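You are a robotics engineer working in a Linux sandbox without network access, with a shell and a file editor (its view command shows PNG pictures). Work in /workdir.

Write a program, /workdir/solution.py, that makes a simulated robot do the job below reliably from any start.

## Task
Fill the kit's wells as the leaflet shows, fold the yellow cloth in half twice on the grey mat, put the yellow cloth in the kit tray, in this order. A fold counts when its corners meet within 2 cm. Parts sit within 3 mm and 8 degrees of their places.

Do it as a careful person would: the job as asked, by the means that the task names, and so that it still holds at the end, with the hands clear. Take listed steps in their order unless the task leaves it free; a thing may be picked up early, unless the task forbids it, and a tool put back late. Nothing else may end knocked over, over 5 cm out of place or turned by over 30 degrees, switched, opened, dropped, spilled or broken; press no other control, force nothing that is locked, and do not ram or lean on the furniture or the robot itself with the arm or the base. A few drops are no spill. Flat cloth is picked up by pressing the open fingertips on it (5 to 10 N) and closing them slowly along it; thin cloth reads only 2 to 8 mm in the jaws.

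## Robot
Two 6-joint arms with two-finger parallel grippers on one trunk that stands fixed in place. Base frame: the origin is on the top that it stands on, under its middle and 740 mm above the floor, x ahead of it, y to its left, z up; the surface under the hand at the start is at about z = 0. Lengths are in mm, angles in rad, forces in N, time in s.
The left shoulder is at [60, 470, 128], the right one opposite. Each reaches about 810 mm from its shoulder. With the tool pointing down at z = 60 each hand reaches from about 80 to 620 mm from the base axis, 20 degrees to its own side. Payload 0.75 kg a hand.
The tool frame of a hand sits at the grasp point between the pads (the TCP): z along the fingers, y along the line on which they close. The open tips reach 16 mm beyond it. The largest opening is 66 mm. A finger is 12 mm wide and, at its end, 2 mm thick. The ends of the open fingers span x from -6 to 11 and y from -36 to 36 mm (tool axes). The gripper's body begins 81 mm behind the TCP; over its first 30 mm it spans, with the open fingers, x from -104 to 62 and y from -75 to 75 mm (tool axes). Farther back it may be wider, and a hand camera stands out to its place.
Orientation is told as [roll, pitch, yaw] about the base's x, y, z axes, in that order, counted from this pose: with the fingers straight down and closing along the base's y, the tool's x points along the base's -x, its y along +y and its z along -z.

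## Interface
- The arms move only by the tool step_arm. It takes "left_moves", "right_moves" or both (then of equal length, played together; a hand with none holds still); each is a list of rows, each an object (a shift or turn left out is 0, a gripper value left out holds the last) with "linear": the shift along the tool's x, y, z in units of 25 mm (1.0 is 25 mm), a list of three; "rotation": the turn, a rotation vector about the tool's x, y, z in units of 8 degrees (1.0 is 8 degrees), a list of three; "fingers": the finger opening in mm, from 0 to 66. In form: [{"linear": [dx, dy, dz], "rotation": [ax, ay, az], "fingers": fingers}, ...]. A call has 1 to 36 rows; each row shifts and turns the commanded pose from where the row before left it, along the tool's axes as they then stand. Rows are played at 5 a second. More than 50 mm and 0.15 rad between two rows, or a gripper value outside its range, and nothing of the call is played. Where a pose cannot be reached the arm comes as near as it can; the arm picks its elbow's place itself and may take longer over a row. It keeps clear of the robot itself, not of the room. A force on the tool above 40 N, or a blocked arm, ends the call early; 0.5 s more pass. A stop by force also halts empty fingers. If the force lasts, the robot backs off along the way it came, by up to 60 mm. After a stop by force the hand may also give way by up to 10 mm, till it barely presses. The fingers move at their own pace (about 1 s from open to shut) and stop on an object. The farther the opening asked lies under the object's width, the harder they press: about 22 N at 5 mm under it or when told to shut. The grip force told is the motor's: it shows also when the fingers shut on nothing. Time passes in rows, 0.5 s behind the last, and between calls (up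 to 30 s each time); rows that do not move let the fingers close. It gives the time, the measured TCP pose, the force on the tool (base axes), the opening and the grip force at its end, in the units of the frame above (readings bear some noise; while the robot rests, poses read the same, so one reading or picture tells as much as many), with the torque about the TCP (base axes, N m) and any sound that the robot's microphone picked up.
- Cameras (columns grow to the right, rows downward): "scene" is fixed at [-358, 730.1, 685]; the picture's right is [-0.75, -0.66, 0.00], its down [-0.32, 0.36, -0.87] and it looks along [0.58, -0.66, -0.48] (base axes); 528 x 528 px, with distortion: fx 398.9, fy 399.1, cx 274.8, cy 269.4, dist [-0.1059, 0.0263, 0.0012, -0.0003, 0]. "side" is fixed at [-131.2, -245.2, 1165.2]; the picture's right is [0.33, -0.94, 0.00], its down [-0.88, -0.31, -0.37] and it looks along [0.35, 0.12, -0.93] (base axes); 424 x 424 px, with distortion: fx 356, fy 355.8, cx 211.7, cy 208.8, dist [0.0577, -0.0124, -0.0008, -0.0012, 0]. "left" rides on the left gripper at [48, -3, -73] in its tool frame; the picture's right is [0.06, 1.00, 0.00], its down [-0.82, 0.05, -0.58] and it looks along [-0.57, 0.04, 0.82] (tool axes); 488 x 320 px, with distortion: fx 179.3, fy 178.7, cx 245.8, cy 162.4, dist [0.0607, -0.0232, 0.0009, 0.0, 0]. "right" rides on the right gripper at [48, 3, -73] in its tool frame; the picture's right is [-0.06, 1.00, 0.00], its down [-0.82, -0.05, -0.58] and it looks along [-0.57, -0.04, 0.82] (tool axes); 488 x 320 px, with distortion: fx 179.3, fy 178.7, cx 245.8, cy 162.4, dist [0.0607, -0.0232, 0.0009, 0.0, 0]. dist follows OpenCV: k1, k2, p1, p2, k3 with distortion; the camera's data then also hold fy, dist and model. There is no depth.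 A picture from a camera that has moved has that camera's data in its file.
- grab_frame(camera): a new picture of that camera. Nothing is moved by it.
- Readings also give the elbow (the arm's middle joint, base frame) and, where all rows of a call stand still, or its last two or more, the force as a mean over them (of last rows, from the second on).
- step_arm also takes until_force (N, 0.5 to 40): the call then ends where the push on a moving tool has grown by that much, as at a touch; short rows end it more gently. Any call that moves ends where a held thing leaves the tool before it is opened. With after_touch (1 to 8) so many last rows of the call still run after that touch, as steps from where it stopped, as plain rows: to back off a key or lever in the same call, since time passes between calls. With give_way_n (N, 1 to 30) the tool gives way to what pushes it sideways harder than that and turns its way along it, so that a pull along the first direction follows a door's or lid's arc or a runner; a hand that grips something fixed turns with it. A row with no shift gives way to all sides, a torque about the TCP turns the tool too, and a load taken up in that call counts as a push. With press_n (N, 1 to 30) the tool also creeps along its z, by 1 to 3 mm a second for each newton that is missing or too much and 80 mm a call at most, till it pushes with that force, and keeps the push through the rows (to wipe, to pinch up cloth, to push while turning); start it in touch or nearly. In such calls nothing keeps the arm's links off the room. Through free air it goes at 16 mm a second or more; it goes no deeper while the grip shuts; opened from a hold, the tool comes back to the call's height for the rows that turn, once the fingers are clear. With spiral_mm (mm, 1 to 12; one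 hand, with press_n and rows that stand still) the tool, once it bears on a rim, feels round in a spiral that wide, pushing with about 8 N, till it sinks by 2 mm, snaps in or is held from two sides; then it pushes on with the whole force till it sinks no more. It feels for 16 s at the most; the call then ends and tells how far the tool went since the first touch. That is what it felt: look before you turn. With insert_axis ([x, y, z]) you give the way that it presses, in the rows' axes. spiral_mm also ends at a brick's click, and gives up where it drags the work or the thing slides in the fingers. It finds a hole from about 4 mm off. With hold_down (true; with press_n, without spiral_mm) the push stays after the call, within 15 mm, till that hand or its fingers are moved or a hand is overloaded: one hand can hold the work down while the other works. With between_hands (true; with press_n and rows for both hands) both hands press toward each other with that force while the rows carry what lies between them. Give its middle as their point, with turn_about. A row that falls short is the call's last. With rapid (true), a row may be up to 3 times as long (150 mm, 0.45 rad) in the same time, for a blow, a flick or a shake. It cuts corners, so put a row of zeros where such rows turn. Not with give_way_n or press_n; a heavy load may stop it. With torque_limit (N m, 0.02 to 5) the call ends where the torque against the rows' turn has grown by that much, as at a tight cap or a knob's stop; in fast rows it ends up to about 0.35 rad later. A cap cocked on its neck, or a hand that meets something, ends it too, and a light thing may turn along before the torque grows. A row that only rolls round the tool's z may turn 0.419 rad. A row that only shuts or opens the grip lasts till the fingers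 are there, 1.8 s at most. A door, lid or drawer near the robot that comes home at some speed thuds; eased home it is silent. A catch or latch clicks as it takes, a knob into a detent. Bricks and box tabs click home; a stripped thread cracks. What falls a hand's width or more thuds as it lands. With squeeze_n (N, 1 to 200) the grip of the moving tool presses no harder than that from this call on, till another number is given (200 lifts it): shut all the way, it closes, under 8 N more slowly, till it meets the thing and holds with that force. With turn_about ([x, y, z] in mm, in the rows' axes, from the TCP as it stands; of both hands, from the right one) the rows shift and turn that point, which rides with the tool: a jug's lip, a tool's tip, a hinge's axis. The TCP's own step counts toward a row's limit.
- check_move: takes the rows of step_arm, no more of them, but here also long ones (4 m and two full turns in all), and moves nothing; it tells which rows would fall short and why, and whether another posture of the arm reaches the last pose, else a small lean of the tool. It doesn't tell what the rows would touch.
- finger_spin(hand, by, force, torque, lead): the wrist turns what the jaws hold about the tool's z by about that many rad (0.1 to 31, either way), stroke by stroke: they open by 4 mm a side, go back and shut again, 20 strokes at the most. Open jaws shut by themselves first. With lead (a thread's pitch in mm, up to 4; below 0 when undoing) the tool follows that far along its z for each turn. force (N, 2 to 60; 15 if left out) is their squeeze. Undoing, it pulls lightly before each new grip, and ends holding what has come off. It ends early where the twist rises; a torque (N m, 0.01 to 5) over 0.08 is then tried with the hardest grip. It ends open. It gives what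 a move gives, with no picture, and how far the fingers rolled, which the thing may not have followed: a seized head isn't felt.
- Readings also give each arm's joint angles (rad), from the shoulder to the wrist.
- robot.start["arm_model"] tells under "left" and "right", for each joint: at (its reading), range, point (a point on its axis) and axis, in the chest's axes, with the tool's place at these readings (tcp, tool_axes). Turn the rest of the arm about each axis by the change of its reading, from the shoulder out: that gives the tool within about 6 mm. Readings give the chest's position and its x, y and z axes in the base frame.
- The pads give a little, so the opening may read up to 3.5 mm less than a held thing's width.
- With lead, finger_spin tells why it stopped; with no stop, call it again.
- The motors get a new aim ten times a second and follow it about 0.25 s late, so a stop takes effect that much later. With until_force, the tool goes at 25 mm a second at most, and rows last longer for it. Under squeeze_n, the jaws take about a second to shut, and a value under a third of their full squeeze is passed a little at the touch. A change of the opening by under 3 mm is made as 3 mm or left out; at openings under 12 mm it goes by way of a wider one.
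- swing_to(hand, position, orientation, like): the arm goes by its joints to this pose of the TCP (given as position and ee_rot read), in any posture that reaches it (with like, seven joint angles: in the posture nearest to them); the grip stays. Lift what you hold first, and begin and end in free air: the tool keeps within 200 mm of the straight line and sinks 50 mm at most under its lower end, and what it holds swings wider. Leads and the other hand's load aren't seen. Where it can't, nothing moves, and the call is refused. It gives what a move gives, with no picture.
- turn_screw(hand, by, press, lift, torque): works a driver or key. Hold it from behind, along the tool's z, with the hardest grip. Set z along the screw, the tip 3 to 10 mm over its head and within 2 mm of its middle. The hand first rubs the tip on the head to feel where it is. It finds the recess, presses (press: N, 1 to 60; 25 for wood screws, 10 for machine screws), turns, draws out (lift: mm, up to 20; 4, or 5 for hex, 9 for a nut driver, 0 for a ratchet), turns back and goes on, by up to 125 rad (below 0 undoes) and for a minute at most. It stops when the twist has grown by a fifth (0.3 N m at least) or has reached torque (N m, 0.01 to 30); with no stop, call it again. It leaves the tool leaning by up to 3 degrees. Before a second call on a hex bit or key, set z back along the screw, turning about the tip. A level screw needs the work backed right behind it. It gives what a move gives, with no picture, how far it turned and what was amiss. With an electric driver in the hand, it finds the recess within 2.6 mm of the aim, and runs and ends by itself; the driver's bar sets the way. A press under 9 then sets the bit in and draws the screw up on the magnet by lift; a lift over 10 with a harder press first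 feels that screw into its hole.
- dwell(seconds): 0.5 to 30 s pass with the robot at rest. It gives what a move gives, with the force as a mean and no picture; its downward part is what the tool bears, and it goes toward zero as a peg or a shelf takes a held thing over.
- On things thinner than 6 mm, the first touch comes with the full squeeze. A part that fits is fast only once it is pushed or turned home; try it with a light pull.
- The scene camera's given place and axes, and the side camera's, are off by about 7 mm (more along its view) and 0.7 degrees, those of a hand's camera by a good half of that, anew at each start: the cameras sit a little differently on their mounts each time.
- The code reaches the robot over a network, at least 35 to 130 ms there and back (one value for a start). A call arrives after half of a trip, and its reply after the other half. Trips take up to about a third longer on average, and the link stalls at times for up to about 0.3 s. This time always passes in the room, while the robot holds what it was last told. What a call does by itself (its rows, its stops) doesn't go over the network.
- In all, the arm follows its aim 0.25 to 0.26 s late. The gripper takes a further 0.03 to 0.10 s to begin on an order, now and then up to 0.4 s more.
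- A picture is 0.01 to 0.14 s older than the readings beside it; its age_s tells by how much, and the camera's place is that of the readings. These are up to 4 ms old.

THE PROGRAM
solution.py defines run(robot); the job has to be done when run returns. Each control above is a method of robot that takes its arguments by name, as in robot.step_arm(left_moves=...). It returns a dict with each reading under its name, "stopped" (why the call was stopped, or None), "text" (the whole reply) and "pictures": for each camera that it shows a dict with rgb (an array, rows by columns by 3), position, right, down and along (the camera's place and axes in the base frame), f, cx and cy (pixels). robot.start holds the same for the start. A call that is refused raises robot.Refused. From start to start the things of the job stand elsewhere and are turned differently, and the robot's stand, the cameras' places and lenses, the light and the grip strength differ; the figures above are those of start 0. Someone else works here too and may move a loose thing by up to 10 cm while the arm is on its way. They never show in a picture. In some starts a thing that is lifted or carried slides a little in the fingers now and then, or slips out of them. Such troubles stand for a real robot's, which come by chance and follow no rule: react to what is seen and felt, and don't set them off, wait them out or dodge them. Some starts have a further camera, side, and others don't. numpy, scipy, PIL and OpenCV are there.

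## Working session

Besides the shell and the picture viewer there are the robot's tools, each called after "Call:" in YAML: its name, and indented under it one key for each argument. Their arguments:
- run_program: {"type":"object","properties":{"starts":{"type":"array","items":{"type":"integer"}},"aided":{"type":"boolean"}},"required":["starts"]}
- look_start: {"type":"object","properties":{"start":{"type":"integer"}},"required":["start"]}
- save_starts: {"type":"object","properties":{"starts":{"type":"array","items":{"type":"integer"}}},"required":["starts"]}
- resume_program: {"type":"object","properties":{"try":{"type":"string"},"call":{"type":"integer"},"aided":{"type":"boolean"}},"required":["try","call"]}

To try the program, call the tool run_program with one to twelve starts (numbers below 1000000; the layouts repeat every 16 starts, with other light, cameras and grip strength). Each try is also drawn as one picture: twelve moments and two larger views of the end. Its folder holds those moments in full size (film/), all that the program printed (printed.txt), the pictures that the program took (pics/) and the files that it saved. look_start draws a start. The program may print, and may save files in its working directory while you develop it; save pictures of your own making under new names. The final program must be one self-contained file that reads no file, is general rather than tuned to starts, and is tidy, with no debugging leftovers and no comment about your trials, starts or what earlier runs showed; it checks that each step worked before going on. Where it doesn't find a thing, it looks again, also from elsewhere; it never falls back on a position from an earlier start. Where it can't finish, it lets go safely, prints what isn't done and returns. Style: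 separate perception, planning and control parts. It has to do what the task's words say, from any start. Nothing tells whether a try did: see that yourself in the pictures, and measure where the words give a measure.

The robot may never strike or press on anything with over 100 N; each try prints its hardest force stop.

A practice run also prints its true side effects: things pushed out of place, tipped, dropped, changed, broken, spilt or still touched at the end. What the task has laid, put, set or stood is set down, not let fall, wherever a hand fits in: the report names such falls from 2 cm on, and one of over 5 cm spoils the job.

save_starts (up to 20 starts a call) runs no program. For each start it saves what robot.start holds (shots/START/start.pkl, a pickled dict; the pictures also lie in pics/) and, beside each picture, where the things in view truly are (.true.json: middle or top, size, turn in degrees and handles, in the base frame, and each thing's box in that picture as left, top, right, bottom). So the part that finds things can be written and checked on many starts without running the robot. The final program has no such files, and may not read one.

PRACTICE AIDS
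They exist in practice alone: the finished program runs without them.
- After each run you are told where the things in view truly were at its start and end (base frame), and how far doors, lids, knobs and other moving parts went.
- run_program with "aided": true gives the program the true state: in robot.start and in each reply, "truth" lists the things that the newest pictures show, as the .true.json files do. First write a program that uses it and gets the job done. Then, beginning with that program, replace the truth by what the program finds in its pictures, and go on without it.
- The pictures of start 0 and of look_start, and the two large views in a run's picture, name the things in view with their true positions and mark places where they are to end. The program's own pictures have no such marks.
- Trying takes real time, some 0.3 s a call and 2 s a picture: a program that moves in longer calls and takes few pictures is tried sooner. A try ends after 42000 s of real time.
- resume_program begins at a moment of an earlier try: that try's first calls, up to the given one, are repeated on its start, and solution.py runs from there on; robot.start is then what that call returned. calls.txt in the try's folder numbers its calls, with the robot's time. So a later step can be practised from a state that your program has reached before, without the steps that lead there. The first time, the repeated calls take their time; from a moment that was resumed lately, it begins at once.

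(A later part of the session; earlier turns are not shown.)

```bash
cd /workdir; cat src/55_cloth_plans.py
```

```text
# ======================================================================================
# Planning: sweeps with the cloth
# ======================================================================================

# How a hand may lean: about the line on which its fingers close, and toward the inner finger.
PINCH_LEANS = grid([0, -7, 7, -14, 14, -21, 21, -28, 28], [0]) * DEG
FREE_LEANS = np.array([lean for lean in grid([0, -7, 7, -14, 14, -21, 21, -28, 28, -38, 38, -50, 50], [0, -15, 15, -30, 30, -45, 45])
                       if norm(lean) < 60]) * DEG
HOVER = 90.0
IMPOSSIBLE = -500


class P_:
    gap, fold_gap, stow_gap = 40, 44, 44
    height, release = 4, 0
    inset1, inset2, offset1, offset2, height1, height2, lean1, lean2 = 20, 18, 2.5, 3, 7, 9, 0, 0
    hands2 = 2
    stow_inset, stow_keep, stow_press, stow_height = 16, 1, 7, 10
    rounds = 8


@dataclass
class Stop:
    """A place that the fingertips pass and the way from them in which the inner finger lies.

    The hand may turn from that way by play, and should lean toward the inner finger by lean.
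    """
    point: np.ndarray
    inner: np.ndarray
    play: float = 0.0
    lean: float = 0.0


@dataclass
class Sweep:
    """The tool poses of one hand from its pinch to its release; side is that of the inner finger along the tool's y."""
    poses: list
    surfaces: list
    side: int
    gap: float
    merit: float


def rate(room, ease=1.0):
    """What it costs to have this little room round an arm, and this little ease in its joints."""
    return room - 16 + 30 * np.minimum(ease - 0.3, 0) - 1e3 * ((room < 2) | (ease < 0.04))


class Choices:
    """All ways in which a hand can stand at each of its stops, and how good they are by room and reach."""

    def __init__(self, arm, scene, stops, gap, side):
        self.side, self.gap, self.stages = side, gap, []
        for stop in stops:
            body = hand_points(gap if stop is stops[0] else 8)
            if stop is stops[-1] and self.stages:
                body = np.r_[body, hand_points(gap)[::2] - side * 22 * Y]
            stances = np.array([(*lean, turn) for lean in (FREE_LEANS if self.stages else PINCH_LEANS) for turn in {0, -stop.play, stop.play}])
            yaw = bearing(side * stop.inner) - np.pi / 2
            poses = [tool_pose(stop.point, yaw + turn, pitch, -side * toward) * Pose(-TIP) for pitch, toward, turn in stances]
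            poses = [pose.shifted(max(0.1 - pose(hand_points(8))[:, 2].min(), 0) * Z) for pose in poses]
            joints = np.array([arm.joints(pose) for pose in poses])
            ease = np.array([arm.margin(q) for q in joints])
            kept = np.flatnonzero(ease >= min(0.04, ease.max()))
            poses, surfaces = [poses[index] for index in kept], np.array([arm.surfaces(q, body) for q in joints[kept]])
            merit = rate(self.room(scene, surfaces), ease[kept]) - 5 * norm((stances[kept] - [0, stop.lean, 0]) * [1, 1.5, 3])
            if not self.stages:
                above = [arm.joints(pose.shifted(HOVER * Z)) for pose in poses]
                merit += rate(self.room(scene, np.array([arm.surfaces(q, body) for q in above])), np.array([arm.margin(q) for q in above])) / 2
                merit -= 20 * stances[kept, 0] ** 2
            self.stages.append((poses, joints[kept], surfaces, merit, stances[kept, 0]))

    @staticmethod
    def room(scene, surfaces):
        return room_for(scene, np.maximum(surfaces[:, 0], [-np.inf, -np.inf, 0]))

    def best(self, stiffness, others=None):
        """The best sweep, if twisting the cloth costs stiffness and the other arm has these surfaces at the stops."""
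        totals, trails, last = np.zeros(1), [[]], None
        for index, (_, joints, surfaces, merit, pitches) in enumerate(self.stages):
            if others is not None:
                merit = merit + rate(room_beside(others[index], surfaces))
            table = totals[:, None] + merit
            if last is not None:
                steps = abs(last[0][:, None] - joints)[..., 3:].max(-1)
                table = table - 6 * steps - 1e3 * (steps > 2.6) - stiffness * abs(last[1][:, None] - pitches)
            totals, trails, last = table.max(0), [trails[before] + [choice] for choice, before in enumerate(table.argmax(0))], (joints, pitches)
        chosen = list(zip(self.stages, trails[totals.argmax()]))
        return Sweep([stage[0][choice] for stage, choice in chosen], [stage[2][choice] for stage, choice in chosen],
                     self.side, self.gap, totals.max())


def merit_of(sweeps):
    return sum(sweep.merit for sweep in sweeps.values())


def best_sweeps(arms, scene, stops, gap, stiffness):
    """The best way to take one hand, or both together, through their stops, leaning as room and reach need."""
    choices = {name: [Choices(arms[name], scene, own, gap, side) for side in (1, -1)] for name, own in stops.items()}

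    def best(name, others=None):
        return max((choice.best(stiffness, others) for choice in choices[name]), key=lambda sweep: sweep.merit)

    alone = {name: best(name) for name in stops}
    if len(stops) == 1 or merit_of(alone) < IMPOSSIBLE:
        return alone
    plans = []
    for first, second in itertools.permutations(stops):
        plan = {first: best(first, [[stop.point + np.outer(np.arange(0, 240, 20), Z)] * 2 for stop in stops[second]])}
        for name, other in ((second, first), (first, second), (second, first)):
            plan[name] = best(name, plan[other].surfaces)
        plans.append(plan)
    return max(plans, key=merit_of)


def is_clear_between(arms, scene, sweeps):
    """Whether there is room and reach on the legs from stop to stop too."""
    paths = joint_paths(arms, {name: sweep.poses for name, sweep in sweeps.items()}, 200)
    surfaces = {name: np.array([arms[name].surfaces(q, hand_points(8)) for q in path]) for name, path in paths.items()}
    if len(sweeps) == 2 and min(room_beside(*pair) for pair in zip(*surfaces.values())) <= 0:
        return False
    return all(Choices.room(scene, surfaces[name]).min() > 0 and min(map(arms[name].margin, path)) > -0.1 for name, path in paths.items())


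def plan_sweeps(arms, scene, stops, gap, stiffness=0.0):
    """The sweeps through the stops; None if there is no room or reach for them."""
    for part in ({name: own[:1] for name, own in stops.items()}, stops):
        sweeps = best_sweeps(arms, scene, part, gap, stiffness)
        if merit_of(sweeps) < IMPOSSIBLE:
            return None
    if not is_clear_between(arms, scene, sweeps):
        LOG("not clear between")
        return None
    return sweeps


# ======================================================================================
# Planning: spreading the cloth
# ======================================================================================

def turning(start, end, share):
    return heading(bearing(start) + share * wrap(bearing(end) - bearing(start)))


def place_for_square(scene):
    """Where on the mat the cloth can lie flat, with room for the hands beyond its far edge."""
    border = np.r_[outline(np.array([CLOTH_SIDE / 2, CLOTH_SIDE / 2, 5]) / 0.85, 30).clip(-CLOTH_SIDE / 2, CLOTH_SIDE / 2),
                   grid([CLOTH_SIDE / 2 + 28], np.linspace(-170, 170, 12), [5])]
    squares = [placed(*place) for place in grid(np.arange(170, 231, 5), np.arange(165, 206, 5), np.array([0, -4, -8]) * DEG)]
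    return max(squares, key=lambda square: room_for(scene, square(border), most=18) - 0.1 * norm(square.p - [230, 165, 0]) + 20 * square.yaw)


def drag_stops(pinch, goal):
    """Stops that draw the cloth over the table by one corner."""
    back = unit(pinch.point - goal)
    inner = heading(bearing(back) + np.clip(wrap(bearing(pinch.inner) - bearing(back)), -30 * DEG, 30 * DEG))
    return [pinch, Stop(pinch.point - 15 * back + 30 * Z, pinch.inner, 15 * DEG), Stop((pinch.point + goal) / 2 + 30 * Z, inner, 15 * DEG),
            Stop(goal + 25 * back + 25 * Z, inner, 15 * DEG), Stop(goal + P_.height * Z, inner, 15 * DEG)]


def drag_options(outline, scene, square):
    """Corners and goals to draw them to, those first that open the cloth most and bring its far side within reach."""
    goals = square(grid([-135, -70, 0, 70, 125, 150, 175], [-190, -140, 130, 160, 190], [0]))
    options = []
    for corner, goal in itertools.product(outline.corners(), goals[(abs(scene.mat.inverse()(goals)) < MAT_HALF + [-70, -20, 1]).all(1)]):
        way, length = unit(goal - corner.tip), norm(goal - corner.tip)
        trail = np.linspace(corner.tip, goal, 12)[:, None] + np.linspace(70, 15, 12)[:, None, None] * np.array([[-1], [0], [1]]) * np.cross(Z, way)
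        if length > 60 and room_for(scene, trail.reshape(-1, 3) + 15 * Z) > 0:
            drawn_out = min(((goal - outline.points) @ way).max(), 400) / 400
            farthest = square.inverse()(goal + CLOTH_SIDE * heading(bearing(way) + np.array([-142, 142]) * DEG))[:, 0].max()
            options.append((corner.merit + 0.6 * way @ unit(corner.tip - outline.centre) - 0.4 * way @ corner.inward + 2 * drawn_out
                            + 0.8 * way @ square.R[:, 0] - abs(farthest - 120) / 150, corner, goal))
    return [option[1:] for option in sorted(options, key=lambda option: -option[0])]


def plan_drag(arms, scene, outline, square, skip):
    """The sweep that draws the cloth out by one corner, the best but for skip; None if there is none."""
    for corner, goal in drag_options(outline, scene, square)[skip:40]:
        point = outline.foothold(corner.tip, corner.inward, P_.gap)
        for name in arms if point is not None else ():
            sweeps = plan_sweeps(arms, scene, {name: drag_stops(Stop(point, corner.inward, 15 * DEG), goal)}, P_.gap)
            if sweeps:
                LOG("DRAG", name, corner.tip, goal, WHICH(corner))
                return sweeps
    return None


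def edge_options(outline):
    """Pairs of corners to lift the cloth by, anticlockwise, those first that are likeliest to be the ends of one of its edges.

    Each comes with whether that is sure.
    """
    corners, options = outline.corners(), []
    for first, second in itertools.permutations(corners, 2):
        arc, chord = (second.place - first.place) % len(outline.points), norm(second.tip - first.tip)
        if arc <= len(outline.points) / 2 and 190 < chord < 345:
            passed = max([c.merit for c in corners if 0 < (c.place - first.place) % len(outline.points) < arc], default=0)
            bow = abs(np.cross(outline.along(first.place, np.arange(arc)) - first.tip, unit(second.tip - first.tip))[:, 2]).max()
            straight, whole = np.exp(-(bow / 30) ** 2), np.exp(-((arc - CLOTH_SIDE) / 25) ** 2)
            sure = min(first.merit, second.merit) > 0.2 and bow < 13 and whole > 0.5
            far = unit(second.tip - first.tip)[1]
            options.append((first.merit + second.merit + straight + whole - 0.5 * passed + sure * (3 + far), first, second, sure))
    return [option[1:] for option in sorted(options, key=lambda option: -option[0])]


def spread_stops(pinches, square, way):
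    """Stops that lift the cloth till it hangs from both hands, and lay it out along the square's x (way 1) or against it (-1).

    Along x it ends flat on the square; against x there is room only for the part that touches down first.
    """
    ends = np.array([pinches[name].point for name in ("right", "left")])
    across, half, stops = unit(ends[1] - ends[0]), norm(ends[1] - ends[0]) / 2, {}
    inner = np.sign(pinches["left"].inner @ np.cross(across, Z)) * square.R[:, 0]
    last = CLOTH_SIDE / 2 - P_.gap - 7
    path = ([(-165, 315), (-150, 245), (-10, 110), (last - 40, 25), (last, P_.height)] if way > 0 else
            [(140, 340), (130, 280), (15, 125), (-65, 40), (-85, 10)])
    for name, side in (("right", -1), ("left", 1)):
        pinch, shift = pinches[name], -20 * (way < 0)
        halfway = (ends.mean(0) + square([path[0][0], shift, 0])) / 2 + side * (half - 4) * turning(across, square.R[:, 1], 0.5)
        stops[name] = [pinch, Stop(pinch.point - side * 3 * across + 70 * Z, pinch.inner, 20 * DEG),
                       Stop(halfway + 220 * Z, turning(pinch.inner, inner, 0.5), 20 * DEG)]
        stops[name] += [Stop(square([x, side * half + shift, z]), inner, 20 * DEG * (z > 50 or way < 0)) for x, z in path]
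    return stops


def plan_spread(arms, scene, outline, square, skip):
    """The sweeps that spread the cloth by a pair of corners, the best but for skip, and whether it should then be flat; None if there are none."""
    for first, second, sure in edge_options(outline)[skip:6]:
        inner = np.cross(Z, unit(second.tip - first.tip))
        points = [outline.foothold(corner.tip, inner, P_.gap) for corner in (first, second)]
        if any(point is None for point in points) or norm(points[0] - points[1]) < 160:
            continue
        for way, names in ((1 if sure else -1, ("right", "left")), (-1, ("left", "right"))):
            pinches = {name: Stop(point, inner) for name, point in zip(names, points)}
            sweeps = unit(pinches["left"].point - pinches["right"].point) @ square.R[:, 1] > -0.2 and plan_sweeps(
                arms, scene, spread_stops(pinches, square, way), P_.gap)
            if sweeps:
                LOG("SPREAD", way, sure, round(merit_of(sweeps)), names, [(c.tip[:2], WHICH(c)) for c in (first, second)])
                return sweeps, way > 0
    return None


# ======================================================================================
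# Planning: folding the cloth
# ======================================================================================

def laying_stops(line, spots, hang, laid, height, lean=0.0, by_way_of=()):
    """Stops that pinch the cloth at spots along a frame's y, lift it till it hangs, and lay it down behind another frame."""
    stops = {}
    for name, y in spots.items():
        slack = y - np.sign(y)
        stops[name] = [Stop(line(y * Y), -line.R[:, 0]), Stop(line([0, slack, hang + 20]), -line.R[:, 0])]
        stops[name] += [Stop(point, -laid.R[:, 0]) for point in by_way_of]
        stops[name] += [Stop(laid([x, slack, z]), -laid.R[:, 0], 0, share * lean)
                        for x, z, share in ((-hang - 40, hang + 20, 0), (-hang - 20, hang - 12, 0), (-70, 42, 0.6), (0, height, 1))]
    return stops


def plan_fold(arms, scene, outline, first):
    """The sweeps that pinch the cloth along its middle, so that its halves hang together, and lay it down so; None if there are none."""
    line, (_, half) = outline.frame(X if first else Y)
    hang = (CLOTH_SIDE - P_.fold_gap) / 2
    if first:
        line, spots = line * Pose(-P_.offset1 * X), {"right": P_.inset1 - half, "left": half - P_.inset1}
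        places = [placed(x, y, 0) for x in (265, 250, 235) for y in (80, 95)]
    else:
        line, spots = line * Pose(-P_.offset2 * X), {"right": half - P_.inset2, "left": P_.inset2 - half} if P_.hands2 == 2 else {"right": 0}
        places = [placed(x, y, np.pi / 2) for x in (205, 190, 220) for y in (85, 100)]
    for laid in places:
        stops = laying_stops(line, spots, hang, laid, *((P_.height1, P_.lean1) if first else (P_.height2, P_.lean2)))
        sweeps = plan_sweeps(arms, scene, stops, P_.fold_gap, 20)
        if sweeps:
            LOG("FOLD", laid.p, round(merit_of(sweeps)), {n: np.round(s.poses[0].R[:, 2] * 100) for n, s in sweeps.items()})
            return sweeps
    return None


def plan_stow(arms, scene, outline, laid=None):
    """The sweep that lifts the folded cloth by its thick edge and lays it in the tray's bay."""
    line, (half, _) = outline.frame(Y)
    over = () if laid else scene.tray([[40, 225, 245], [0, 110, 245], [-32, -70, 200]])
    laid = laid or scene.tray * placed(-32, 62, np.pi / 2).shifted(TRAY_FLOOR * Z)
    stops = laying_stops(line * Pose((half - P_.stow_inset) * X), {"right": 0}, 122, laid, P_.stow_height, 0, over)
    return plan_sweeps(arms, scene, stops, P_.stow_gap, 20)


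def cloth_lookouts(arm, spot, spread):
    """Tool poses from which a hand's camera sees the table round a spot, strip by strip, from as nearly above as it can."""
    toward = np.sign(arm.shoulder[1])
    poses = []
    for x, y in np.array([(-0.45, 0.95), (0.45, 0.3), (-0.45, -0.3), (0.45, -0.95)]) * [spread, toward * spread]:
        target = at_height(spot, 0) + [x, y, 0]
        options = (gaze(arm, target + [0, toward * 70, height] + back * unit((arm.shoulder - target) * [1, 1, 0]), target, -toward * 90 * DEG)
                   for back in (0, 40, -40, 80, -80, 120, 170, 230, 300) for height in (330, 290))
        poses += itertools.islice((pose for pose in options if arm.margin(arm.joints(pose)) > 0.06), 1)
    return poses


def gaze(arm, eye, spot, yaw):
    """A tool pose with the camera at eye that has a spot in the part of its picture that the fingers leave free."""
    level = tool_pose([0, 0, 0], yaw).R
    sight, wanted = level @ unit([-0.25, 0, 1]), unit(spot - eye)
    R = rotation(unit(np.cross(sight, wanted)) * np.arccos(sight @ wanted)) @ level
    return Pose(eye - R @ arm.mount.p, R)
```

```bash
cd /workdir; cat src/10_geometry.py src/45_find_cloth.py
```

```text
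"""Fill the cleaning kit's wells, fold the yellow cloth twice and lay it in the kit tray.

The file has five parts: geometry and the known shapes, perception, planning, control, and the job
that ties them together.  Lengths are in mm, angles in rad unless a name says otherwise.
"""
import copy
import itertools
from dataclasses import dataclass, field

import cv2
import numpy as np
from scipy.ndimage import gaussian_filter1d, map_coordinates, minimum_filter1d
from scipy.spatial import cKDTree
from scipy.spatial.transform import Rotation

# ======================================================================================
# Geometry and known shapes
# ======================================================================================

X, Y, Z = np.eye(3)
DEG = np.pi / 180
POINTING_DOWN = np.diag([-1.0, 1.0, -1.0])


class Unfinished(Exception):
    """A step of the job could not be done."""


class Hindered(Unfinished):
    """A move could not be made as planned; another may do."""


def rotation(vector):
    return cv2.Rodrigues(np.asarray(vector, float))[0]


def rotation_vector(matrix):
    return Rotation.from_matrix(matrix).as_rotvec()


def norm(vectors):
    return np.linalg.norm(vectors, axis=-1)


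def unit(vectors):
    vectors = np.asarray(vectors, float)
    return vectors / np.maximum(norm(vectors), 1e-9)[..., None]


def wrap(angle):
    return (angle + np.pi) % (2 * np.pi) - np.pi


def heading(angle):
    """Level unit vectors at these angles from the x axis."""
    return np.stack([np.cos(angle), np.sin(angle), np.zeros_like(angle, float)], -1)


def bearing(vector):
    return np.arctan2(vector[1], vector[0])


def at_height(point, z):
    return np.array([point[0], point[1], z], float)


def grid(*axes):
    return np.array(list(itertools.product(*axes)), float)


class Pose:
    """A rigid placement; calling it maps points from its own frame to the outer one."""

    def __init__(self, p=(0, 0, 0), R=np.eye(3)):
        self.p, self.R = np.array(p, float), np.array(R, float)

    def __call__(self, points):
        return np.asarray(points, float) @ self.R.T + self.p

    def __mul__(self, other):
        return Pose(self(other.p), self.R @ other.R)

    def inverse(self):
        return Pose(-self.R.T @ self.p, self.R.T)

    def shifted(self, shift):
        return Pose(self.p + shift, self.R)

    def nudged(self, twist):
        """Shifted by twist[:3] and turned about its own origin by twist[3:]."""
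        return Pose(self.p + twist[:3], rotation(twist[3:]) @ self.R)

    @property
    def yaw(self):
        return bearing(self.R[:, 0])

    @property
    def facing(self):
        """The yaw of a tool pose: the way that the hand's camera looks."""
        return wrap(bearing(self.R[:, 1]) - np.pi / 2)


def placed(x, y, yaw):
    """The pose of a thing that stands on the table."""
    return Pose([x, y, 0], rotation(yaw * Z))


def tool_pose(position, yaw, pitch=0.0, roll=0.0):
    """A tool pose; with no pitch and roll the fingers point down, and the camera looks along yaw."""
    return Pose(position, Rotation.from_euler("xyz", [roll, pitch, yaw]).as_matrix() @ POINTING_DOWN)


def robust_fit(residuals, start, prior, spread, scale, rounds=5):
    """Gauss-Newton fit that plays down residuals beyond scale; prior and spread hold each unknown."""
    x = np.array(start, float)
    for _ in range(rounds):
        r = residuals(x)
        jacobian = np.array([residuals(x + step) - r for step in np.diag(spread * 1e-3)]).T * 1e3
        weight = 1 / (scale ** 2 + r ** 2) / 4
        hessian = jacobian.T @ (jacobian * weight[:, None]) + np.eye(len(x))
        x = x - spread * np.linalg.solve(hessian, jacobian.T @ (weight * r) + (x - prior) / spread)
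    return x


class Arm:
    """Kinematics of one arm, and the errors by which its true pose differs from the one read.

    The errors are six joint offsets, two bends under the arm's weight, the shift and tilt of its
    foot and the shift and turn of the hand's camera.
    """

    ERROR_SPREAD = np.r_[np.array([1.5, 1, 1, 3, 2, 3, 0.5, 0.5]) * DEG, 3, 3, 2, 0.2 * DEG, 0.2 * DEG,
                         4, 4, 4, np.full(3, 0.4 * DEG)]

    def __init__(self, model, chest):
        joints = [0, 1, 3, 4, 5, 6]
        shoulder, elbow, wrist = np.array(model["point"])[[1, 3, 5]]
        self.shoulder = shoulder + chest
        self.upper, self.fore = norm(elbow - shoulder), norm(wrist - elbow)
        self.hand = norm(model["tcp"] - wrist)
        outward = np.cross(model["axis"][1], Z)
        self.bend = np.arctan2((elbow - shoulder) @ outward, (elbow - shoulder)[2]) - model["at"][1]
        self.limits = np.array(model["range"])[joints]
        self.errors = np.zeros(len(self.ERROR_SPREAD))
        self.mount = None

    def elbow_and_wrist(self, q):
        outward = heading(q[0])
        upper, fore = q[1] + self.bend, q[1] + q[2]
        elbow = self.shoulder + self.upper * (np.sin(upper) * outward + np.cos(upper) * Z)
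        return elbow, elbow + self.fore * (np.sin(fore) * outward + np.cos(fore) * Z)

    def read_pose(self, q):
        """The tool pose that the robot tells at these joint angles."""
        R = (rotation(q[0] * Z) @ rotation((q[1] + q[2]) * Y)
             @ rotation(q[3] * Z) @ rotation(q[4] * Y) @ rotation(q[5] * Z))
        return Pose(self.elbow_and_wrist(q)[1] + self.hand * R[:, 2], R)

    def read_joints(self, pose):
        """Inverse of read_pose, elbow up and wrist bent down; the arm is stretched if too short."""
        wrist = pose.p - self.hand * pose.R[:, 2] - self.shoulder
        reach = norm(wrist)
        cosines = np.array([self.upper ** 2 + reach ** 2 - self.fore ** 2, self.fore ** 2 + reach ** 2 - self.upper ** 2])
        raised, lowered = np.arccos(np.clip(cosines / (2 * reach * np.array([self.upper, self.fore])), -1, 1))
        waist, slope = bearing(wrist), np.arccos(wrist[2] / reach)
        shoulder, fore = slope - raised - self.bend, slope + lowered
        W = (rotation(waist * Z) @ rotation(fore * Y)).T @ pose.R
        return np.array([waist, shoulder, fore - shoulder, np.arctan2(W[1, 2], W[0, 2]),
                         np.arccos(np.clip(W[2, 2], -1, 1)), np.arctan2(W[2, 1], -W[2, 0])])

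    def levers(self, q):
        """How far the arm's weight hangs out from the shoulder and from the elbow, about 0 to 1."""
        fore = np.sin(q[1] + q[2])
        return np.array([0.6 * np.sin(q[1] + self.bend) + 0.4 * fore, fore])

    def joint_errors(self, q, errors):
        return errors[:6] + np.r_[0, errors[6:8] * (self.levers(q) - [0.5, 0.9]), 0, 0, 0]

    def foot_error(self, errors):
        tilt = rotation([errors[11], errors[12], 0])
        return Pose(errors[8:11] + self.shoulder - tilt @ self.shoulder, tilt)

    def true_pose(self, q, errors=None):
        errors = self.errors if errors is None else errors
        return self.foot_error(errors) * self.read_pose(q + self.joint_errors(q, errors))

    def true_mount(self, errors=None):
        """The hand camera's pose in the tool frame."""
        return self.mount.nudged((self.errors if errors is None else errors)[13:])

    def joints(self, pose):
        """The joint readings at which the tool truly has this pose."""
        q = self.read_joints(self.foot_error(self.errors).inverse() * pose)
        return q - self.joint_errors(q, self.errors)

    def margin(self, q):
        """The least angle left to a joint's end, a stretched elbow or a straight wrist."""
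        return min((q - self.limits[:, 0]).min(), (self.limits[:, 1] - q).min(),
                   q[2] - self.bend - 0.2, q[4] - 0.2, 2.0 - abs(q[3]))

    def within_reach(self, q):
        return np.clip(q, np.maximum(self.limits[:, 0] + 0.02, [-9, -9, self.bend + 0.1, -9, -9, -9]), self.limits[:, 1] - 0.02)

    def surfaces(self, q, body):
        """Points on the forearm and those of body, given in the tool frame: where they truly are, and where the robot takes them to be."""
        elbow, wrist = self.elbow_and_wrist(q)
        side = np.cross(Z, heading(q[0]))
        under = unit(np.cross(wrist - elbow, side))
        forearm = np.linspace(elbow, wrist, 14)[:, None] + 35 * np.array([side, -side, under, -under])
        return np.array([np.r_[pose(body), forearm.reshape(-1, 3)] for pose in (self.true_pose(q), self.read_pose(q))])


# A finger's cross-sections in the tool frame: z, least x, greatest x, thickness beyond the opening.
FINGER_SECTIONS = [(16, -1, 9, 2), (-10, -10, 17, 12), (-40, -20, 34, 24), (-70, -20, 30, 24)]
# A finger as the hand's camera sees it: two convex pieces, with y counted from the opening.
FINGER_PIECES = np.array([[(9.3, 0, 16.3), (-1, 0, 16.3), (9.3, 2, 16.3), (15, 11, -10), (17.5, 17, -27), (-25, 5, -60), (0, 30, -55)],
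                          [(17, 14, -20), (17.5, 17, -27), (20, 30, -36), (17, 60, -40), (-20, 110, -58), (-25, 5, -60), (0, 5, -20)]])
TIP = np.array([4.0, 0.0, 16.0])
PAD = np.array([4.0, 0.0, 10.0])
FULL_GAP = 66.0

TRAY_RIM = np.array([133.4, 127.8, 30.4])
TRAY_FOOT = np.array([130.2, 126.1, 5.0])
TRAY_INSIDE = np.array([129.2, 123.5])
TRAY_FLOOR = 4.0
FOAM_FRONT, FOAM_TOP = 65.7, 28.5
WELLS_X = 100.5
MAT_HALF = np.array([310.0, 460.0, 0.0])
LEAFLET_HALF = np.array([96.5, 210.0, 0.0])
LEAFLET_HEIGHT = 265.0
CLOTH_SIDE = 300.0


def hand_points(gap):
    """Points on those faces of a hand that can meet something, in the tool frame."""
    sections = np.array(FINGER_SECTIONS[::-1], float)
    fingers = []
    for z in (16, 7, -2, -11, -21, -32, -44, -57):
        low, high, thick = (np.interp(z, sections[:, 0], column) for column in sections.T[1:])
        sides = gap / 2 + np.linspace(0, thick, 2 + int(thick / 13))
        fingers.append(grid(np.linspace(low, high, 2 + int((high - low) / 13)), np.r_[sides, -sides], [z]))
    wrist = [48 * heading(np.arange(12) * np.pi / 6) + z * Z for z in (-125, -160, -195, -230)]
    return np.concatenate(fingers + wrist + [grid(np.linspace(-22, 28, 5), np.linspace(-78, 78, 13), [-72]),
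                                             grid([40, 52, 64], [-18, -6, 6, 18], [-68]),
                                             grid(np.linspace(-112, -36, 7), np.linspace(-33, 33, 6), [-85]),
                                             grid([-112, 66], [-30, 0, 30], [-115, -145])])


# ======================================================================================
# Perception: the cloth
# ======================================================================================

@dataclass(eq=False)
class Corner:
    """A corner of the cloth's outline: its tip, the ways along its two edges, and how much it looks like one of the cloth's own."""
    tip: np.ndarray
    edges: np.ndarray
    merit: float = 1.0
    place: int = 0

    @property
    def inward(self):
        return unit(self.edges.sum(0))


class Outline:
    """The outline of the cloth within a square round a spot, each place as the views from most nearly above show it."""

    def __init__(self, views, scene, spot, half, cell, height=1.5):
        self.origin, count = at_height(spot, height) - [half, half, 0], int(2 * half / cell)
        axis = (np.arange(count) + 0.5) * cell - 0.5
        points = self.origin + np.stack(np.meshgrid(axis, axis, [0]), -1)[:, :, 0]
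        values, weights = [], []
        for view in views:
            pixels, sight = view.project(points).astype(np.float32), points - view.pose.p
            values.append(cv2.remap(view.yellowness, pixels, None, cv2.INTER_LINEAR))
            weights.append(view.lookup(view.hidden, pixels)[1] * (300 * sight[..., 2] / norm(sight) ** 2) ** 16)
        best = np.max(weights, 0)
        value = np.average(values, 0, np.array(weights) + 1e-30)
        value[(best == 0) | (abs(scene.leaflet.inverse()(points)) < LEAFLET_HALF + 9 * Z).all(-1)] = 0
        size = (int(count * cell),) * 2
        self.unseen = cv2.copyMakeBorder(cv2.resize(np.uint8(best == 0), size)[1:-1, 1:-1], 1, 1, 1, 1, cv2.BORDER_CONSTANT, value=1)
        sheen = (value > 0.18) & (abs(scene.mat.inverse()(points)) < MAT_HALF + [-8, -8, 99]).all(-1)
        value = np.maximum(value, 0.6 * cv2.erode(np.uint8(sheen), np.ones((3, 3)), iterations=int(4 / cell)))
        mask = np.uint8(cv2.resize(value.astype(np.float32), size, interpolation=cv2.INTER_CUBIC) > 0.45)
        contours = cv2.findContours(mask, cv2.RETR_EXTERNAL, cv2.CHAIN_APPROX_NONE)[0]
        contour = max(contours, key=cv2.contourArea, default=np.zeros((1, 1, 2), np.int32))
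        self.area = cv2.contourArea(contour)
        self.mask = cv2.drawContours(np.zeros_like(mask), [contour], 0, 1, -1)
        self.centre = self.origin * [1, 1, 0] + np.r_[np.argwhere(self.mask).mean(0)[::-1], 0]
        self.points = self.origin * [1, 1, 0] + self.evened(contour[::-1, 0])
        self.sure = self.at(cv2.dilate(self.unseen, np.ones((7, 7))), self.points) == 0

    @staticmethod
    def evened(contour):
        """Points 1 mm apart on a closed line of cells."""
        line = gaussian_filter1d(contour.astype(float), 1, axis=0, mode="wrap")
        line = np.r_[line, line[:1]]
        run = np.r_[0, np.cumsum(norm(np.diff(line, axis=0)))]
        steps = np.arange(0, max(run[-1], 1))
        return np.c_[np.interp(steps, run, line[:, 0]), np.interp(steps, run, line[:, 1]), 0 * steps]

    def at(self, image, points):
        cells = np.clip(np.rint(points - self.origin).astype(int), 0, len(image) - 1)
        return image[cells[..., 1], cells[..., 0]]

    def along(self, place, steps):
        return self.points[(place + np.asarray(steps)) % len(self.points)]

    def corners(self):
        """The outline's outward corners, anticlockwise; the first edge of each leads on, the second back."""
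        places = np.arange(len(self.points))
        ahead, behind = (unit(self.along(places, step) - self.points) for step in (12, -12))
        opening = np.arctan2(np.cross(ahead, behind)[:, 2], (ahead * behind).sum(1)) % (2 * np.pi)
        sharpest = (opening == minimum_filter1d(opening, 31, mode="wrap")) & (opening < 150 * DEG)
        return [self.corner(place) for place in np.flatnonzero(sharpest & minimum_filter1d(self.sure, 31, mode="wrap"))]

    def corner(self, place):
        arms = np.array([self.along(place, sign * np.arange(4, 27)) for sign in (1, -1)])
        middles, edges = arms.mean(1), unit(arms[:, 12:].mean(1) - arms[:, :11].mean(1))
        angle = np.arctan2(np.cross(*edges)[2], edges[0] @ edges[1]) % (2 * np.pi)
        crooked = abs(np.cross(arms - middles[:, None], edges[:, None])[..., 2]).mean()
        blunt = abs(np.cross(self.points[place] - middles, edges)[:, 2]).mean()
        merit = np.exp(-((angle - 88 * DEG) / (30 * DEG)) ** 2 - (crooked / 0.8) ** 2 - (blunt / 3.5) ** 2)
        corner = Corner(self.points[place], edges, merit, place)
        corner.facts = np.array([angle / DEG, crooked, blunt])
        return corner

    def corner_near(self, point, reach):
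        return min((corner for corner in self.corners() if norm(corner.tip - point) < reach),
                   key=lambda corner: norm(corner.tip - point) - reach * corner.merit, default=None)

    def four_corners(self):
        """The corners that lie farthest out toward those of the least rectangle round the outline, anticlockwise."""
        turn = cv2.minAreaRect(self.points[:, :2].astype(np.float32))[2] * DEG
        return [self.corner((self.points @ way).argmax()) for way in heading(turn + (np.arange(4) + 0.5) * np.pi / 2)]

    def sides(self):
        """The distances between the four corners, and how far the outline strays from the lines between them."""
        tips = np.array([corner.tip for corner in self.four_corners()])
        lines = np.roll(tips, -1, 0) - tips
        beyond = np.cross(self.points[:, None] - tips, unit(lines))[..., 2].max(1)
        return norm(lines), abs(beyond).max()

    def foothold(self, tip, inner, gap):
        """The place nearest to a corner at which both fingertips, open by gap along inner, stand on the cloth; None if there is none."""
        axes = np.array([inner, np.cross(Z, inner)])
        places = tip + grid(np.arange(10, 75, 1.5), np.arange(-45, 46, 1.5)) @ axes
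        feet = np.r_[[(-gap / 2 - 7, 0)], grid([-gap / 2, gap / 2], [-13, 13])] @ axes
        return min(places[self.at(self.mask, places[:, None] + feet).all(1)], key=lambda place: norm(place - tip), default=None)

    def frame(self, way):
        """A frame amid the four corners, with x along the sides that run most nearly in this way, and the half lengths of the sides."""
        tips = np.array([corner.tip for corner in self.four_corners()])
        sides = np.roll(tips, -1, 0) - tips
        sides = np.roll(sides, -(unit(sides) @ way).argmax(), 0)
        along, across = (sides[0] - sides[2]) / 4, (sides[1] - sides[3]) / 4
        return placed(*tips.mean(0)[:2], bearing(along + np.cross(across, Z))), np.array([norm(along), norm(across)])

    def has_moved(self, view):
        """Whether a view shows bare table well inside the outline."""
        inside = np.argwhere(cv2.erode(self.mask, np.ones((21, 21)))[::4, ::4])[:, ::-1] * 4
        values, seen = view.lookup(view.yellowness, view.project(self.origin + np.c_[inside, np.zeros(len(inside))]))
        LOG("bare", seen.sum(), (values[seen] < 0.12).sum())
        return (values[seen] < 0.12).sum() > 25 + 0.03 * seen.sum()
```

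```bash
cd /workdir; cat src/50_paths.py exps/021.py dev/cl.py
```

```text
# ======================================================================================
# Planning: paths
# ======================================================================================

def between(arm, start, end):
    """A function that gives the poses on the straight way from start (0) to end (1), and the turn on it.

    The tool spins about its own axis the way round that the wrist allows.
    """
    swing = np.cross(start.R[:, 2], end.R[:, 2])
    swing = unit(swing) * np.arctan2(norm(swing), start.R[:, 2] @ end.R[:, 2])
    spin = rotation_vector((rotation(swing) @ start.R).T @ end.R)[2]
    first, last = arm.joints(start), arm.joints(end)
    allowed = (last[5] - first[5]) - (last[0] - first[0])
    spin += 2 * np.pi * np.round((allowed - spin) / (2 * np.pi))

    def pose(share):
        return Pose(start.p + share * (end.p - start.p), rotation(share * swing) @ start.R @ rotation(share * spin * Z))
    return pose, np.hypot(norm(swing), spin)


def nearest_on_path(poses, point):
    """The pose on the lines through these poses that lies nearest to a point."""
    options = []
    for start, end in zip(poses, poses[1:]):
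        line = end.p - start.p
        share = np.clip((point - start.p) @ line / max(line @ line, 1e-9), 0, 1)
        options.append(Pose(start.p + share * line, start.R @ rotation(share * rotation_vector(start.R.T @ end.R))))
    return min(options, key=lambda pose: norm(pose.p - point))


def joint_paths(arms, routes, speed):
    """Joint angles for each row of routes that are passed together, leg by leg, easing in and out."""
    count = max(len(route) for route in routes.values())
    routes = {name: route + route[-1:] * (count - len(route)) for name, route in routes.items()}
    legs, rows = [], []
    for index in range(count - 1):
        ways = {name: between(arms[name], *route[index:index + 2]) for name, route in routes.items()}
        length = max(norm(route[index + 1].p - route[index].p) for route in routes.values())
        legs.append({name: way[0] for name, way in ways.items()})
        rows.append(max(length / min(speed / 5, 42), max(way[1] for way in ways.values()) / 0.12, 1e-6))
    ends = np.r_[0, np.cumsum(rows)]
    pace = np.ones(int(np.ceil(ends[-1])) + (ends[-1] > 1))
    pace[[0, -1]] = 0.5
    paths = {name: [] for name in routes}
    for time in np.cumsum(pace) / pace.sum() * ends[-1]:
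        index = min(np.searchsorted(ends, time) - 1, count - 2)
        for name, path in paths.items():
            path.append(arms[name].joints(legs[index][name]((time - ends[index]) / rows[index])))
    return paths


# ======================================================================================
# Planning: keeping clear of things
# ======================================================================================

# The robot's own mast and arm feet: x, y, radius and height.
ROBOT_FOOTPRINTS = [(0, 0, 51, 42), (0, 0, 45, 120), (-18, 0, 38, 600), (60, 470, 108, 18), (60, -470, 108, 18),
                    (60, 470, 80, 200), (60, -470, 80, 200)]


def round_things(scene, points, margin, without):
    """Upright cylinders, as x, y, radius and height, that make up the robot and the parts within a margin of the points."""
    discs = list(ROBOT_FOOTPRINTS)
    for part, pose in scene.parts.items():
        if part not in without:
            lean = norm(pose.R[:2, 2])
            for z in np.linspace(part.height, 0, 9):
                radius = max(part.radius_at(z - 8 * (z > 8)), 5)
                discs.append((*pose(z * Z)[:2], radius, pose(z * Z)[2] + lean * radius))
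    discs = np.array(discs, float)
    outside = np.maximum(points.min(0)[:2] - discs[:, :2], discs[:, :2] - points.max(0)[:2]).max(1)
    return discs[(outside < discs[:, 2] + margin) & (points[:, 2].min() < discs[:, 3] + margin)]


def needed_lift(scene, points, margin, without=()):
    """How far each set of points has to rise to keep a margin from all on the table."""
    flat = points.reshape(-1, 3)
    top = np.full(len(flat), -float(margin))
    if scene.tray not in without:
        on_tray = (abs(scene.tray.inverse()(flat)[:, :2]) < TRAY_RIM[:2] + margin).all(1)
        top[on_tray] = TRAY_RIM[2]
    x, y, _ = abs(scene.leaflet.inverse()(flat)).T - (margin + 4)
    top = np.maximum(top, np.where((y < LEAFLET_HALF[1]) & (x < LEAFLET_HALF[0]), LEAFLET_HEIGHT * (1 - np.maximum(x, 0) / LEAFLET_HALF[0]), -margin))
    for x, y, radius, height in round_things(scene, flat, margin, without):
        near = (flat[:, 0] - x) ** 2 + (flat[:, 1] - y) ** 2 < (radius + margin) ** 2
        top[near] = np.maximum(top[near], height)
    return np.maximum(top + margin - flat[:, 2], 0).reshape(points.shape[:-1]).max(-1)


def room_for(scene, points, without=(), most=16.0):
    """The margin, from 0 to most, that each set of points keeps from all on the table; 0 too if it dips into the table."""
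    flat = points.reshape(-1, 3)
    z = flat[:, 2]
    room = np.where(z < 0, 0, most)
    if scene.tray not in without:
        x, y, _ = local = scene.tray.inverse()(flat).T
        in_bay = np.min([TRAY_INSIDE[0] + x, FOAM_FRONT - x, TRAY_INSIDE[1] - abs(y)], 0) * (z > TRAY_FLOOR)
        room = np.minimum(room, np.maximum((abs(local.T) - TRAY_RIM).max(1), in_bay))
    x, y, _ = abs(scene.leaflet.inverse()(flat)).T - 4
    slope = LEAFLET_HEIGHT / LEAFLET_HALF[0]
    room = np.minimum(room, np.max([y - LEAFLET_HALF[1], z - LEAFLET_HEIGHT, (z - LEAFLET_HEIGHT + slope * x) / np.hypot(1, slope)], 0))
    for x, y, radius, height in round_things(scene, flat, most, without):
        room = np.minimum(room, np.maximum(np.hypot(flat[:, 0] - x, flat[:, 1] - y) - radius, z - height))
    return np.maximum(room, 0).reshape(points.shape[:-1]).min(-1)


def room_beside(other, surfaces, most=16.0):
    """The same for the margin of each of an arm's surfaces from the other arm's, both as they are and as the robot takes them."""
    distances = [cKDTree(other[kind]).query(surfaces[..., kind, :, :], distance_upper_bound=most + 15)[0].min(-1) for kind in (0, 1)]
    return np.clip(np.min(distances, 0) - 14, 0, most)


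def route_over(arm, scene, start, end, body, margin, without=(), via=None):
    """Poses from above start to above end, as low as the points of body, in the tool frame, can pass."""
    way, turn = between(arm, start, end)
    shares = np.linspace(0, 1, 3 + int(max(norm(end.p - start.p), 100 * turn) / 15))
    bend = np.zeros(3) if via is None else via
    poses = [way(share).shifted(np.sin(np.pi * share) * bend) for share in shares]
    lifts = needed_lift(scene, np.array([pose(body) for pose in poses]), margin, without)
    heights = np.array([pose.p[2] for pose in poses]) + lifts
    apart = np.maximum(abs(np.arange(len(poses))[:, None] - np.arange(len(poses))) - 2, 0)
    heights = (heights - 18 * apart).max(1)
    return [Pose(at_height(pose.p, z), pose.R) for pose, z in zip(poses, heights)]


def lowest_route(arm, scene, start, end, body, margin, without=()):
    """Of the straight route and some bent ones within reach, the one that stays lowest."""
    aside = unit(np.cross(end.p - start.p, Z))
    routes = [route_over(arm, scene, start, end, body, margin, without, bend * aside) for bend in (0, 25, -25, 50, -50, 85, -85)]

    def cost(route):
        points = np.array([pose.p for pose in route])
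        beyond_reach = min(arm.margin(arm.joints(pose)) for pose in route) < 0
        return 1e3 * beyond_reach + points[:, 2].max() + points[:, 2].mean() + 0.1 * norm(np.diff(points, axis=0)).sum()
    return min(routes, key=cost)


def swing_rows(arm, postures):
    """Joint angles for each row of a swing that takes the joints evenly from each posture to the next."""
    rows = []
    for start, end in zip(postures, postures[1:]):
        poses = [arm.read_pose(q) for q in np.linspace(start, end, 13)]
        steps = [first.inverse() * second for first, second in zip(poses, poses[1:])]
        count = 12 * max(max(norm(step.p) / 42, norm(rotation_vector(step.R)) / 0.12) for step in steps)
        rows += list(np.linspace(start, end, int(count) + 2)[1:])
    return rows


def free_swing(arm, scene, start, end, body, other):
    """The rows of a swing from one posture to another, by way of higher and drawn-back poses if room needs that."""
    def retreat(q, rise, back, ahead):
        pose = arm.true_pose(q)
        return arm.within_reach(arm.joints(pose.shifted(rise * Z + ahead * X + back * unit((arm.shoulder - pose.p) * [1, 1, 0]))))

    def room(rows):
        surfaces = np.array([arm.surfaces(q, body) for q in rows])
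        return np.min([room_for(scene, surfaces[:, 0]), room_beside(other, surfaces), surfaces[:, 0, :, 2].min(1) - 30], 0).min()

    enough, best = min(room([start, end]), 14) - 1, (-np.inf, None)
    for first, last in sorted(itertools.product([(0, 0, 0), (70, 0, 0), (70, 90, 0), (160, 0, 0), (160, 160, 0), (60, 40, 120)], repeat=2), key=np.sum):
        rows = swing_rows(arm, [start] + [retreat(q, *way) for q, way in ((start, first), (end, last)) if any(way)] + [end])
        best = max(best, (room(rows), rows), key=lambda option: option[0])
        if best[0] >= enough:
            break
    if best[0] < min(enough, 3):
        raise Hindered("there is no clear way for a hand")
    return best[1]


# ======================================================================================
# Planning: grasps
# ======================================================================================

YAWS = np.arange(-180, 180, 15) * DEG


def open_gap(part):
    return min(2 * part.radius_at(part.grip_height) + 20, FULL_GAP)


def release_gap(part):
    return max(2 * part.radius_at(part.grip_height), 2 * part.radii[-1]) + 9


def merits(arm, scene, poses, gap, without):
    """How good each tool pose is, by its room and by the arm's ease there and above it; very low if impossible."""
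    room = room_for(scene, np.array([pose(hand_points(gap)) for pose in poses]), without)
    joints = np.array([arm.joints(pose) for pose in poses])
    ease = np.array([min(arm.margin(q), arm.margin(arm.joints(pose.shifted(70 * Z)))) for q, pose in zip(joints, poses)])
    return room + 12 * np.minimum(ease, 0.35) - 1e3 * ((room < 2) | (ease < 0.03)), joints


def plan_transfer(arm, scene, part):
    """The best tool pose to grasp a standing part with, and the part's pose in its well that goes with it."""
    standing, best = scene.parts[part], (-500, None, None)
    for pitch in np.array([0, -12, 12, -25, -38, -50]) * DEG:
        grasps = [tool_pose(standing(part.grip_height * Z), yaw, pitch) * Pose(-PAD) for yaw in YAWS]
        seats = [scene.tray * part.well * placed(0, 0, yaw) for yaw in YAWS]
        hold = tool_pose(part.grip_height * Z, 0, pitch) * Pose(-PAD)
        picking, from_joints = merits(arm, scene, grasps, open_gap(part), [part])
        placing, to_joints = merits(arm, scene, [seat * hold for seat in seats], release_gap(part), [part, scene.tray])
        merit = picking[:, None] + placing - 2 * abs(from_joints[:, 5:] - to_joints[:, 5]) - 10 * abs(pitch) - 0.5 * abs(to_joints[:, 5])
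        pick, place = np.unravel_index(merit.argmax(), merit.shape)
        if merit[pick, place] > best[0]:
            best = merit[pick, place], grasps[pick], seats[place]
    if best[1] is None:
        raise Unfinished(f"the hand can't get at the {part.name}")
    return best[1:]


# Spots from which views take in all the table that the right hand works on.
SEARCH_SPOTS = np.array([(380, -380, 0), (320, -60, 0), (150, -220, 0), (260, 120, 0), (330, -540, 0), (520, -330, 0)], float)


def lookouts(arm, spot):
    """Two tool poses from which the hand's camera sees a spot of the table from different sides."""
    outward, chosen = bearing(spot - arm.shoulder), []
    for turn in (-35 * DEG, 35 * DEG):
        options = [tool_pose(at_height(spot - back * heading(outward + turn * share), 215), outward + turn * share, pitch * DEG)
                   for back, pitch, share in ((30, 5, 1), (90, -10, 1), (160, -25, 0.6), (260, -35, 0.3))]
        chosen += [pose for pose in options if arm.margin(arm.joints(pose)) > 0.08 and norm((pose.p - arm.shoulder)[:2]) > 200][:1]
    return chosen
import sys; sys.path.insert(0,'/workdir/dev')
from cl import *
def body(r):
    k=START%12; rng=np.random.default_rng(START)
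    d,scene,views=parts_first(r)
    press,slide=d.press,d.slide_fingers; seq=[0]
    def press2(names,force):
        if not seq[0]:
            try: return press(names,force)
            except r.Refused as e:
                r.say('REFUSED',e); seq[0]=1
                for n in names: d.synchronise(n)
        for n in names: press([n],force)
    def slide2(sides,gap,**o):
        if seq[0] and o:
            for n in sides: slide({n:sides[n]},gap,**o)
        else: slide(sides,gap,**o)
    d.press,d.slide_fingers=press2,slide2
    c=Cloth(d,scene,views); look=c.look
    def capped(*a,**kw):
        look(*a,**kw)
        if r.time>640 and r.stage=='open': raise TimeUp
    c.look=capped
    P_.release=k%3; r.say('release',P_.release,'square',c.square.p)
    STOW=[(16,1,44,7),(16,0,44,7),(10,1,36,4),(30,0,44,7)]
    try:
        c.look(c.outline.centre,130)
        for trial in range(4):
            r.stage='open'
            if not c.flatten(): continue
            r.say('FLAT'); r.stage='fold1'
            if not c.fold(True): continue
            r.say('RESULT1',ints(apart(r)[:2]))
            if apart(r)[1]>40: continue
            r.stage='fold2'; P_.hands2=2-(k//3+trial)%2
            if P_.hands2==2 and not plan_fold(c.arms,scene,c.outline,False): P_.hands2=1
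            if not c.fold(False): continue
            worst=stack(r,f'RESULT2 hands {P_.hands2}')
            for j in range(2):
                if worst>42: break
                last=j==1 and r.time>480
                v=(k+j*(1+k//4)+trial)%4; P_.stow_inset,P_.stow_keep,P_.stow_gap,P_.stow_press=STOW[v]; r.stage=f'stow{v}'
                sw=plan_stow(c.arms,scene,c.outline,None if last else placed(205,75,np.pi/2))
                if not c.lay(sw,r.stage,1.5,P_.stow_keep,P_.stow_press): r.say('no stow',bool(sw)); break
                c.look(scene.tray([-40,0,0]),50,'right') if last else c.look(np.array([200,30,0]),90)
                worst=stack(r,f'RESULT3 v{v} tray {last}')
                if last: return
            if r.time>600: return
    except TimeUp: r.say('time up')
run=harnessed(body)
"""cloth experiment helpers"""
import os,re,pickle
from harness import *
from prog import *
START=int(re.search(r'start(\d+)',os.getcwd()).group(1)) if 'start' in os.getcwd() else 0
def ints(a): return np.round(a).astype(int).tolist()
def truth(r,d,tag=None):
    d.look('scene'); C=r.off(r.corners()); t=r.truth['yellow cloth']
    if tag: r.say(tag,ints(C),'sides',ints(norm(C-np.roll(C,1,0))),t['lies_open'],t['top_z'])
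    return C
def hooks(r,d):
    r.keep.update(looks=[],snaps=[]); r.stage='heap'
    def which(c):
        dist=norm((r.off(r.corners())-c.tip)[:,:2]); return f'c{dist.argmin()}@{dist.min():.0f} m{c.merit:.2f}'
    def looked(c,n):
        idx=[i for i,x in enumerate(r.calls) if x['name']=='grab_frame'][-n]; C=r.off(r.corners()); t=r.truth['yellow cloth']; s,st=c.outline.sides()
        r.keep['looks'].append((r.stage,idx,len(r.calls))); D=norm(C[:,None]-C)[np.triu_indices(4,1)]
        r.say('LOOK',r.stage,n,ints(C),ints(np.sort(D)),t['lies_open'],t['top_z'],'| seen',round(c.outline.area/900),ints(s),round(st))
    def snap(tag,frame=None,names=('left','right')):
        n0=len(r.calls)-2*(not names); [d.look(n) for n in names]; r.keep['snaps'].append((tag,n0,len(r.calls)))
        if frame: r.say(tag,ints(frame.inverse()(r.off(r.corners()))),[ints(frame.inverse()(h.pose(TIP))) for h in d.hands.values()],[h.gap for h in d.hands.values()])
    P.WHICH,P.LOOKED,P.SNAP=which,looked,snap
def parts_first(r):
    d=Driver(r); scene,views,miss=survey(d)
    tc=r.truth['kit tray']['centre']; r.off=scene.tray*placed(tc[0],tc[1],0).inverse()
    r.keep.update(arms=d.arms,scene=scene,off=r.off); say=P.LOG; P.LOG=lambda *a: r.say(*a) if a[0] in('again','SHORT') else None
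    for part in PARTS: scene.parts[part]=search_part(views,part,scene) or Pose(r.off(at_height(r.truth[part.name]['centre'],0)))
    d.move({'left':PARKS['left']})
    k=Kit(d,scene)
    try:
        for part in PARTS: k.fill(part)
    except Unfinished as e: r.say('PARTS FAILED',e); d.grip({'right':66}); k.load=np.zeros((0,3)); k.move(k.hand.goal.shifted(120*Z))
    k.travel(PARKS['right'],66); P.LOG=say; hooks(r,d)
    return d,scene,views
def resumed(r,run):
    L=pickle.load(open(f'/workdir/runs/{run}/log.pkl','rb')); k=L['keep']
    class R: start=L['calls'][0]['reply']
    d=Driver(R()); d.robot=r
    for n,h in d.hands.items(): h.arm=d.arms[n]=k['arms'][n]
    d.take(r.dwell(seconds=.5))
    for n in d.hands: d.synchronise(n)
    r.off=k['off']; r.keep.update(arms=d.arms,scene=k['scene'],off=r.off); r.calls[0]=L['calls'][0]; hooks(r,d)
    return d,k['scene'],[d.look('left')]
def apart(r):
    C=r.corners(); return np.sort(norm(C[:,None]-C)[np.triu_indices(4,1)])
class TimeUp(BaseException): pass
def stack(r,tag,frame=None):
    C=r.off(r.corners()); C=C[np.argsort(C[:,2])]; r.say(tag,ints(apart(r)),ints((C-C.mean(0)*[1,1,0])),'flat',round(max(norm((C[:,None]-C)[...,:2]).ravel())))
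    return apart(r)[-1]
```

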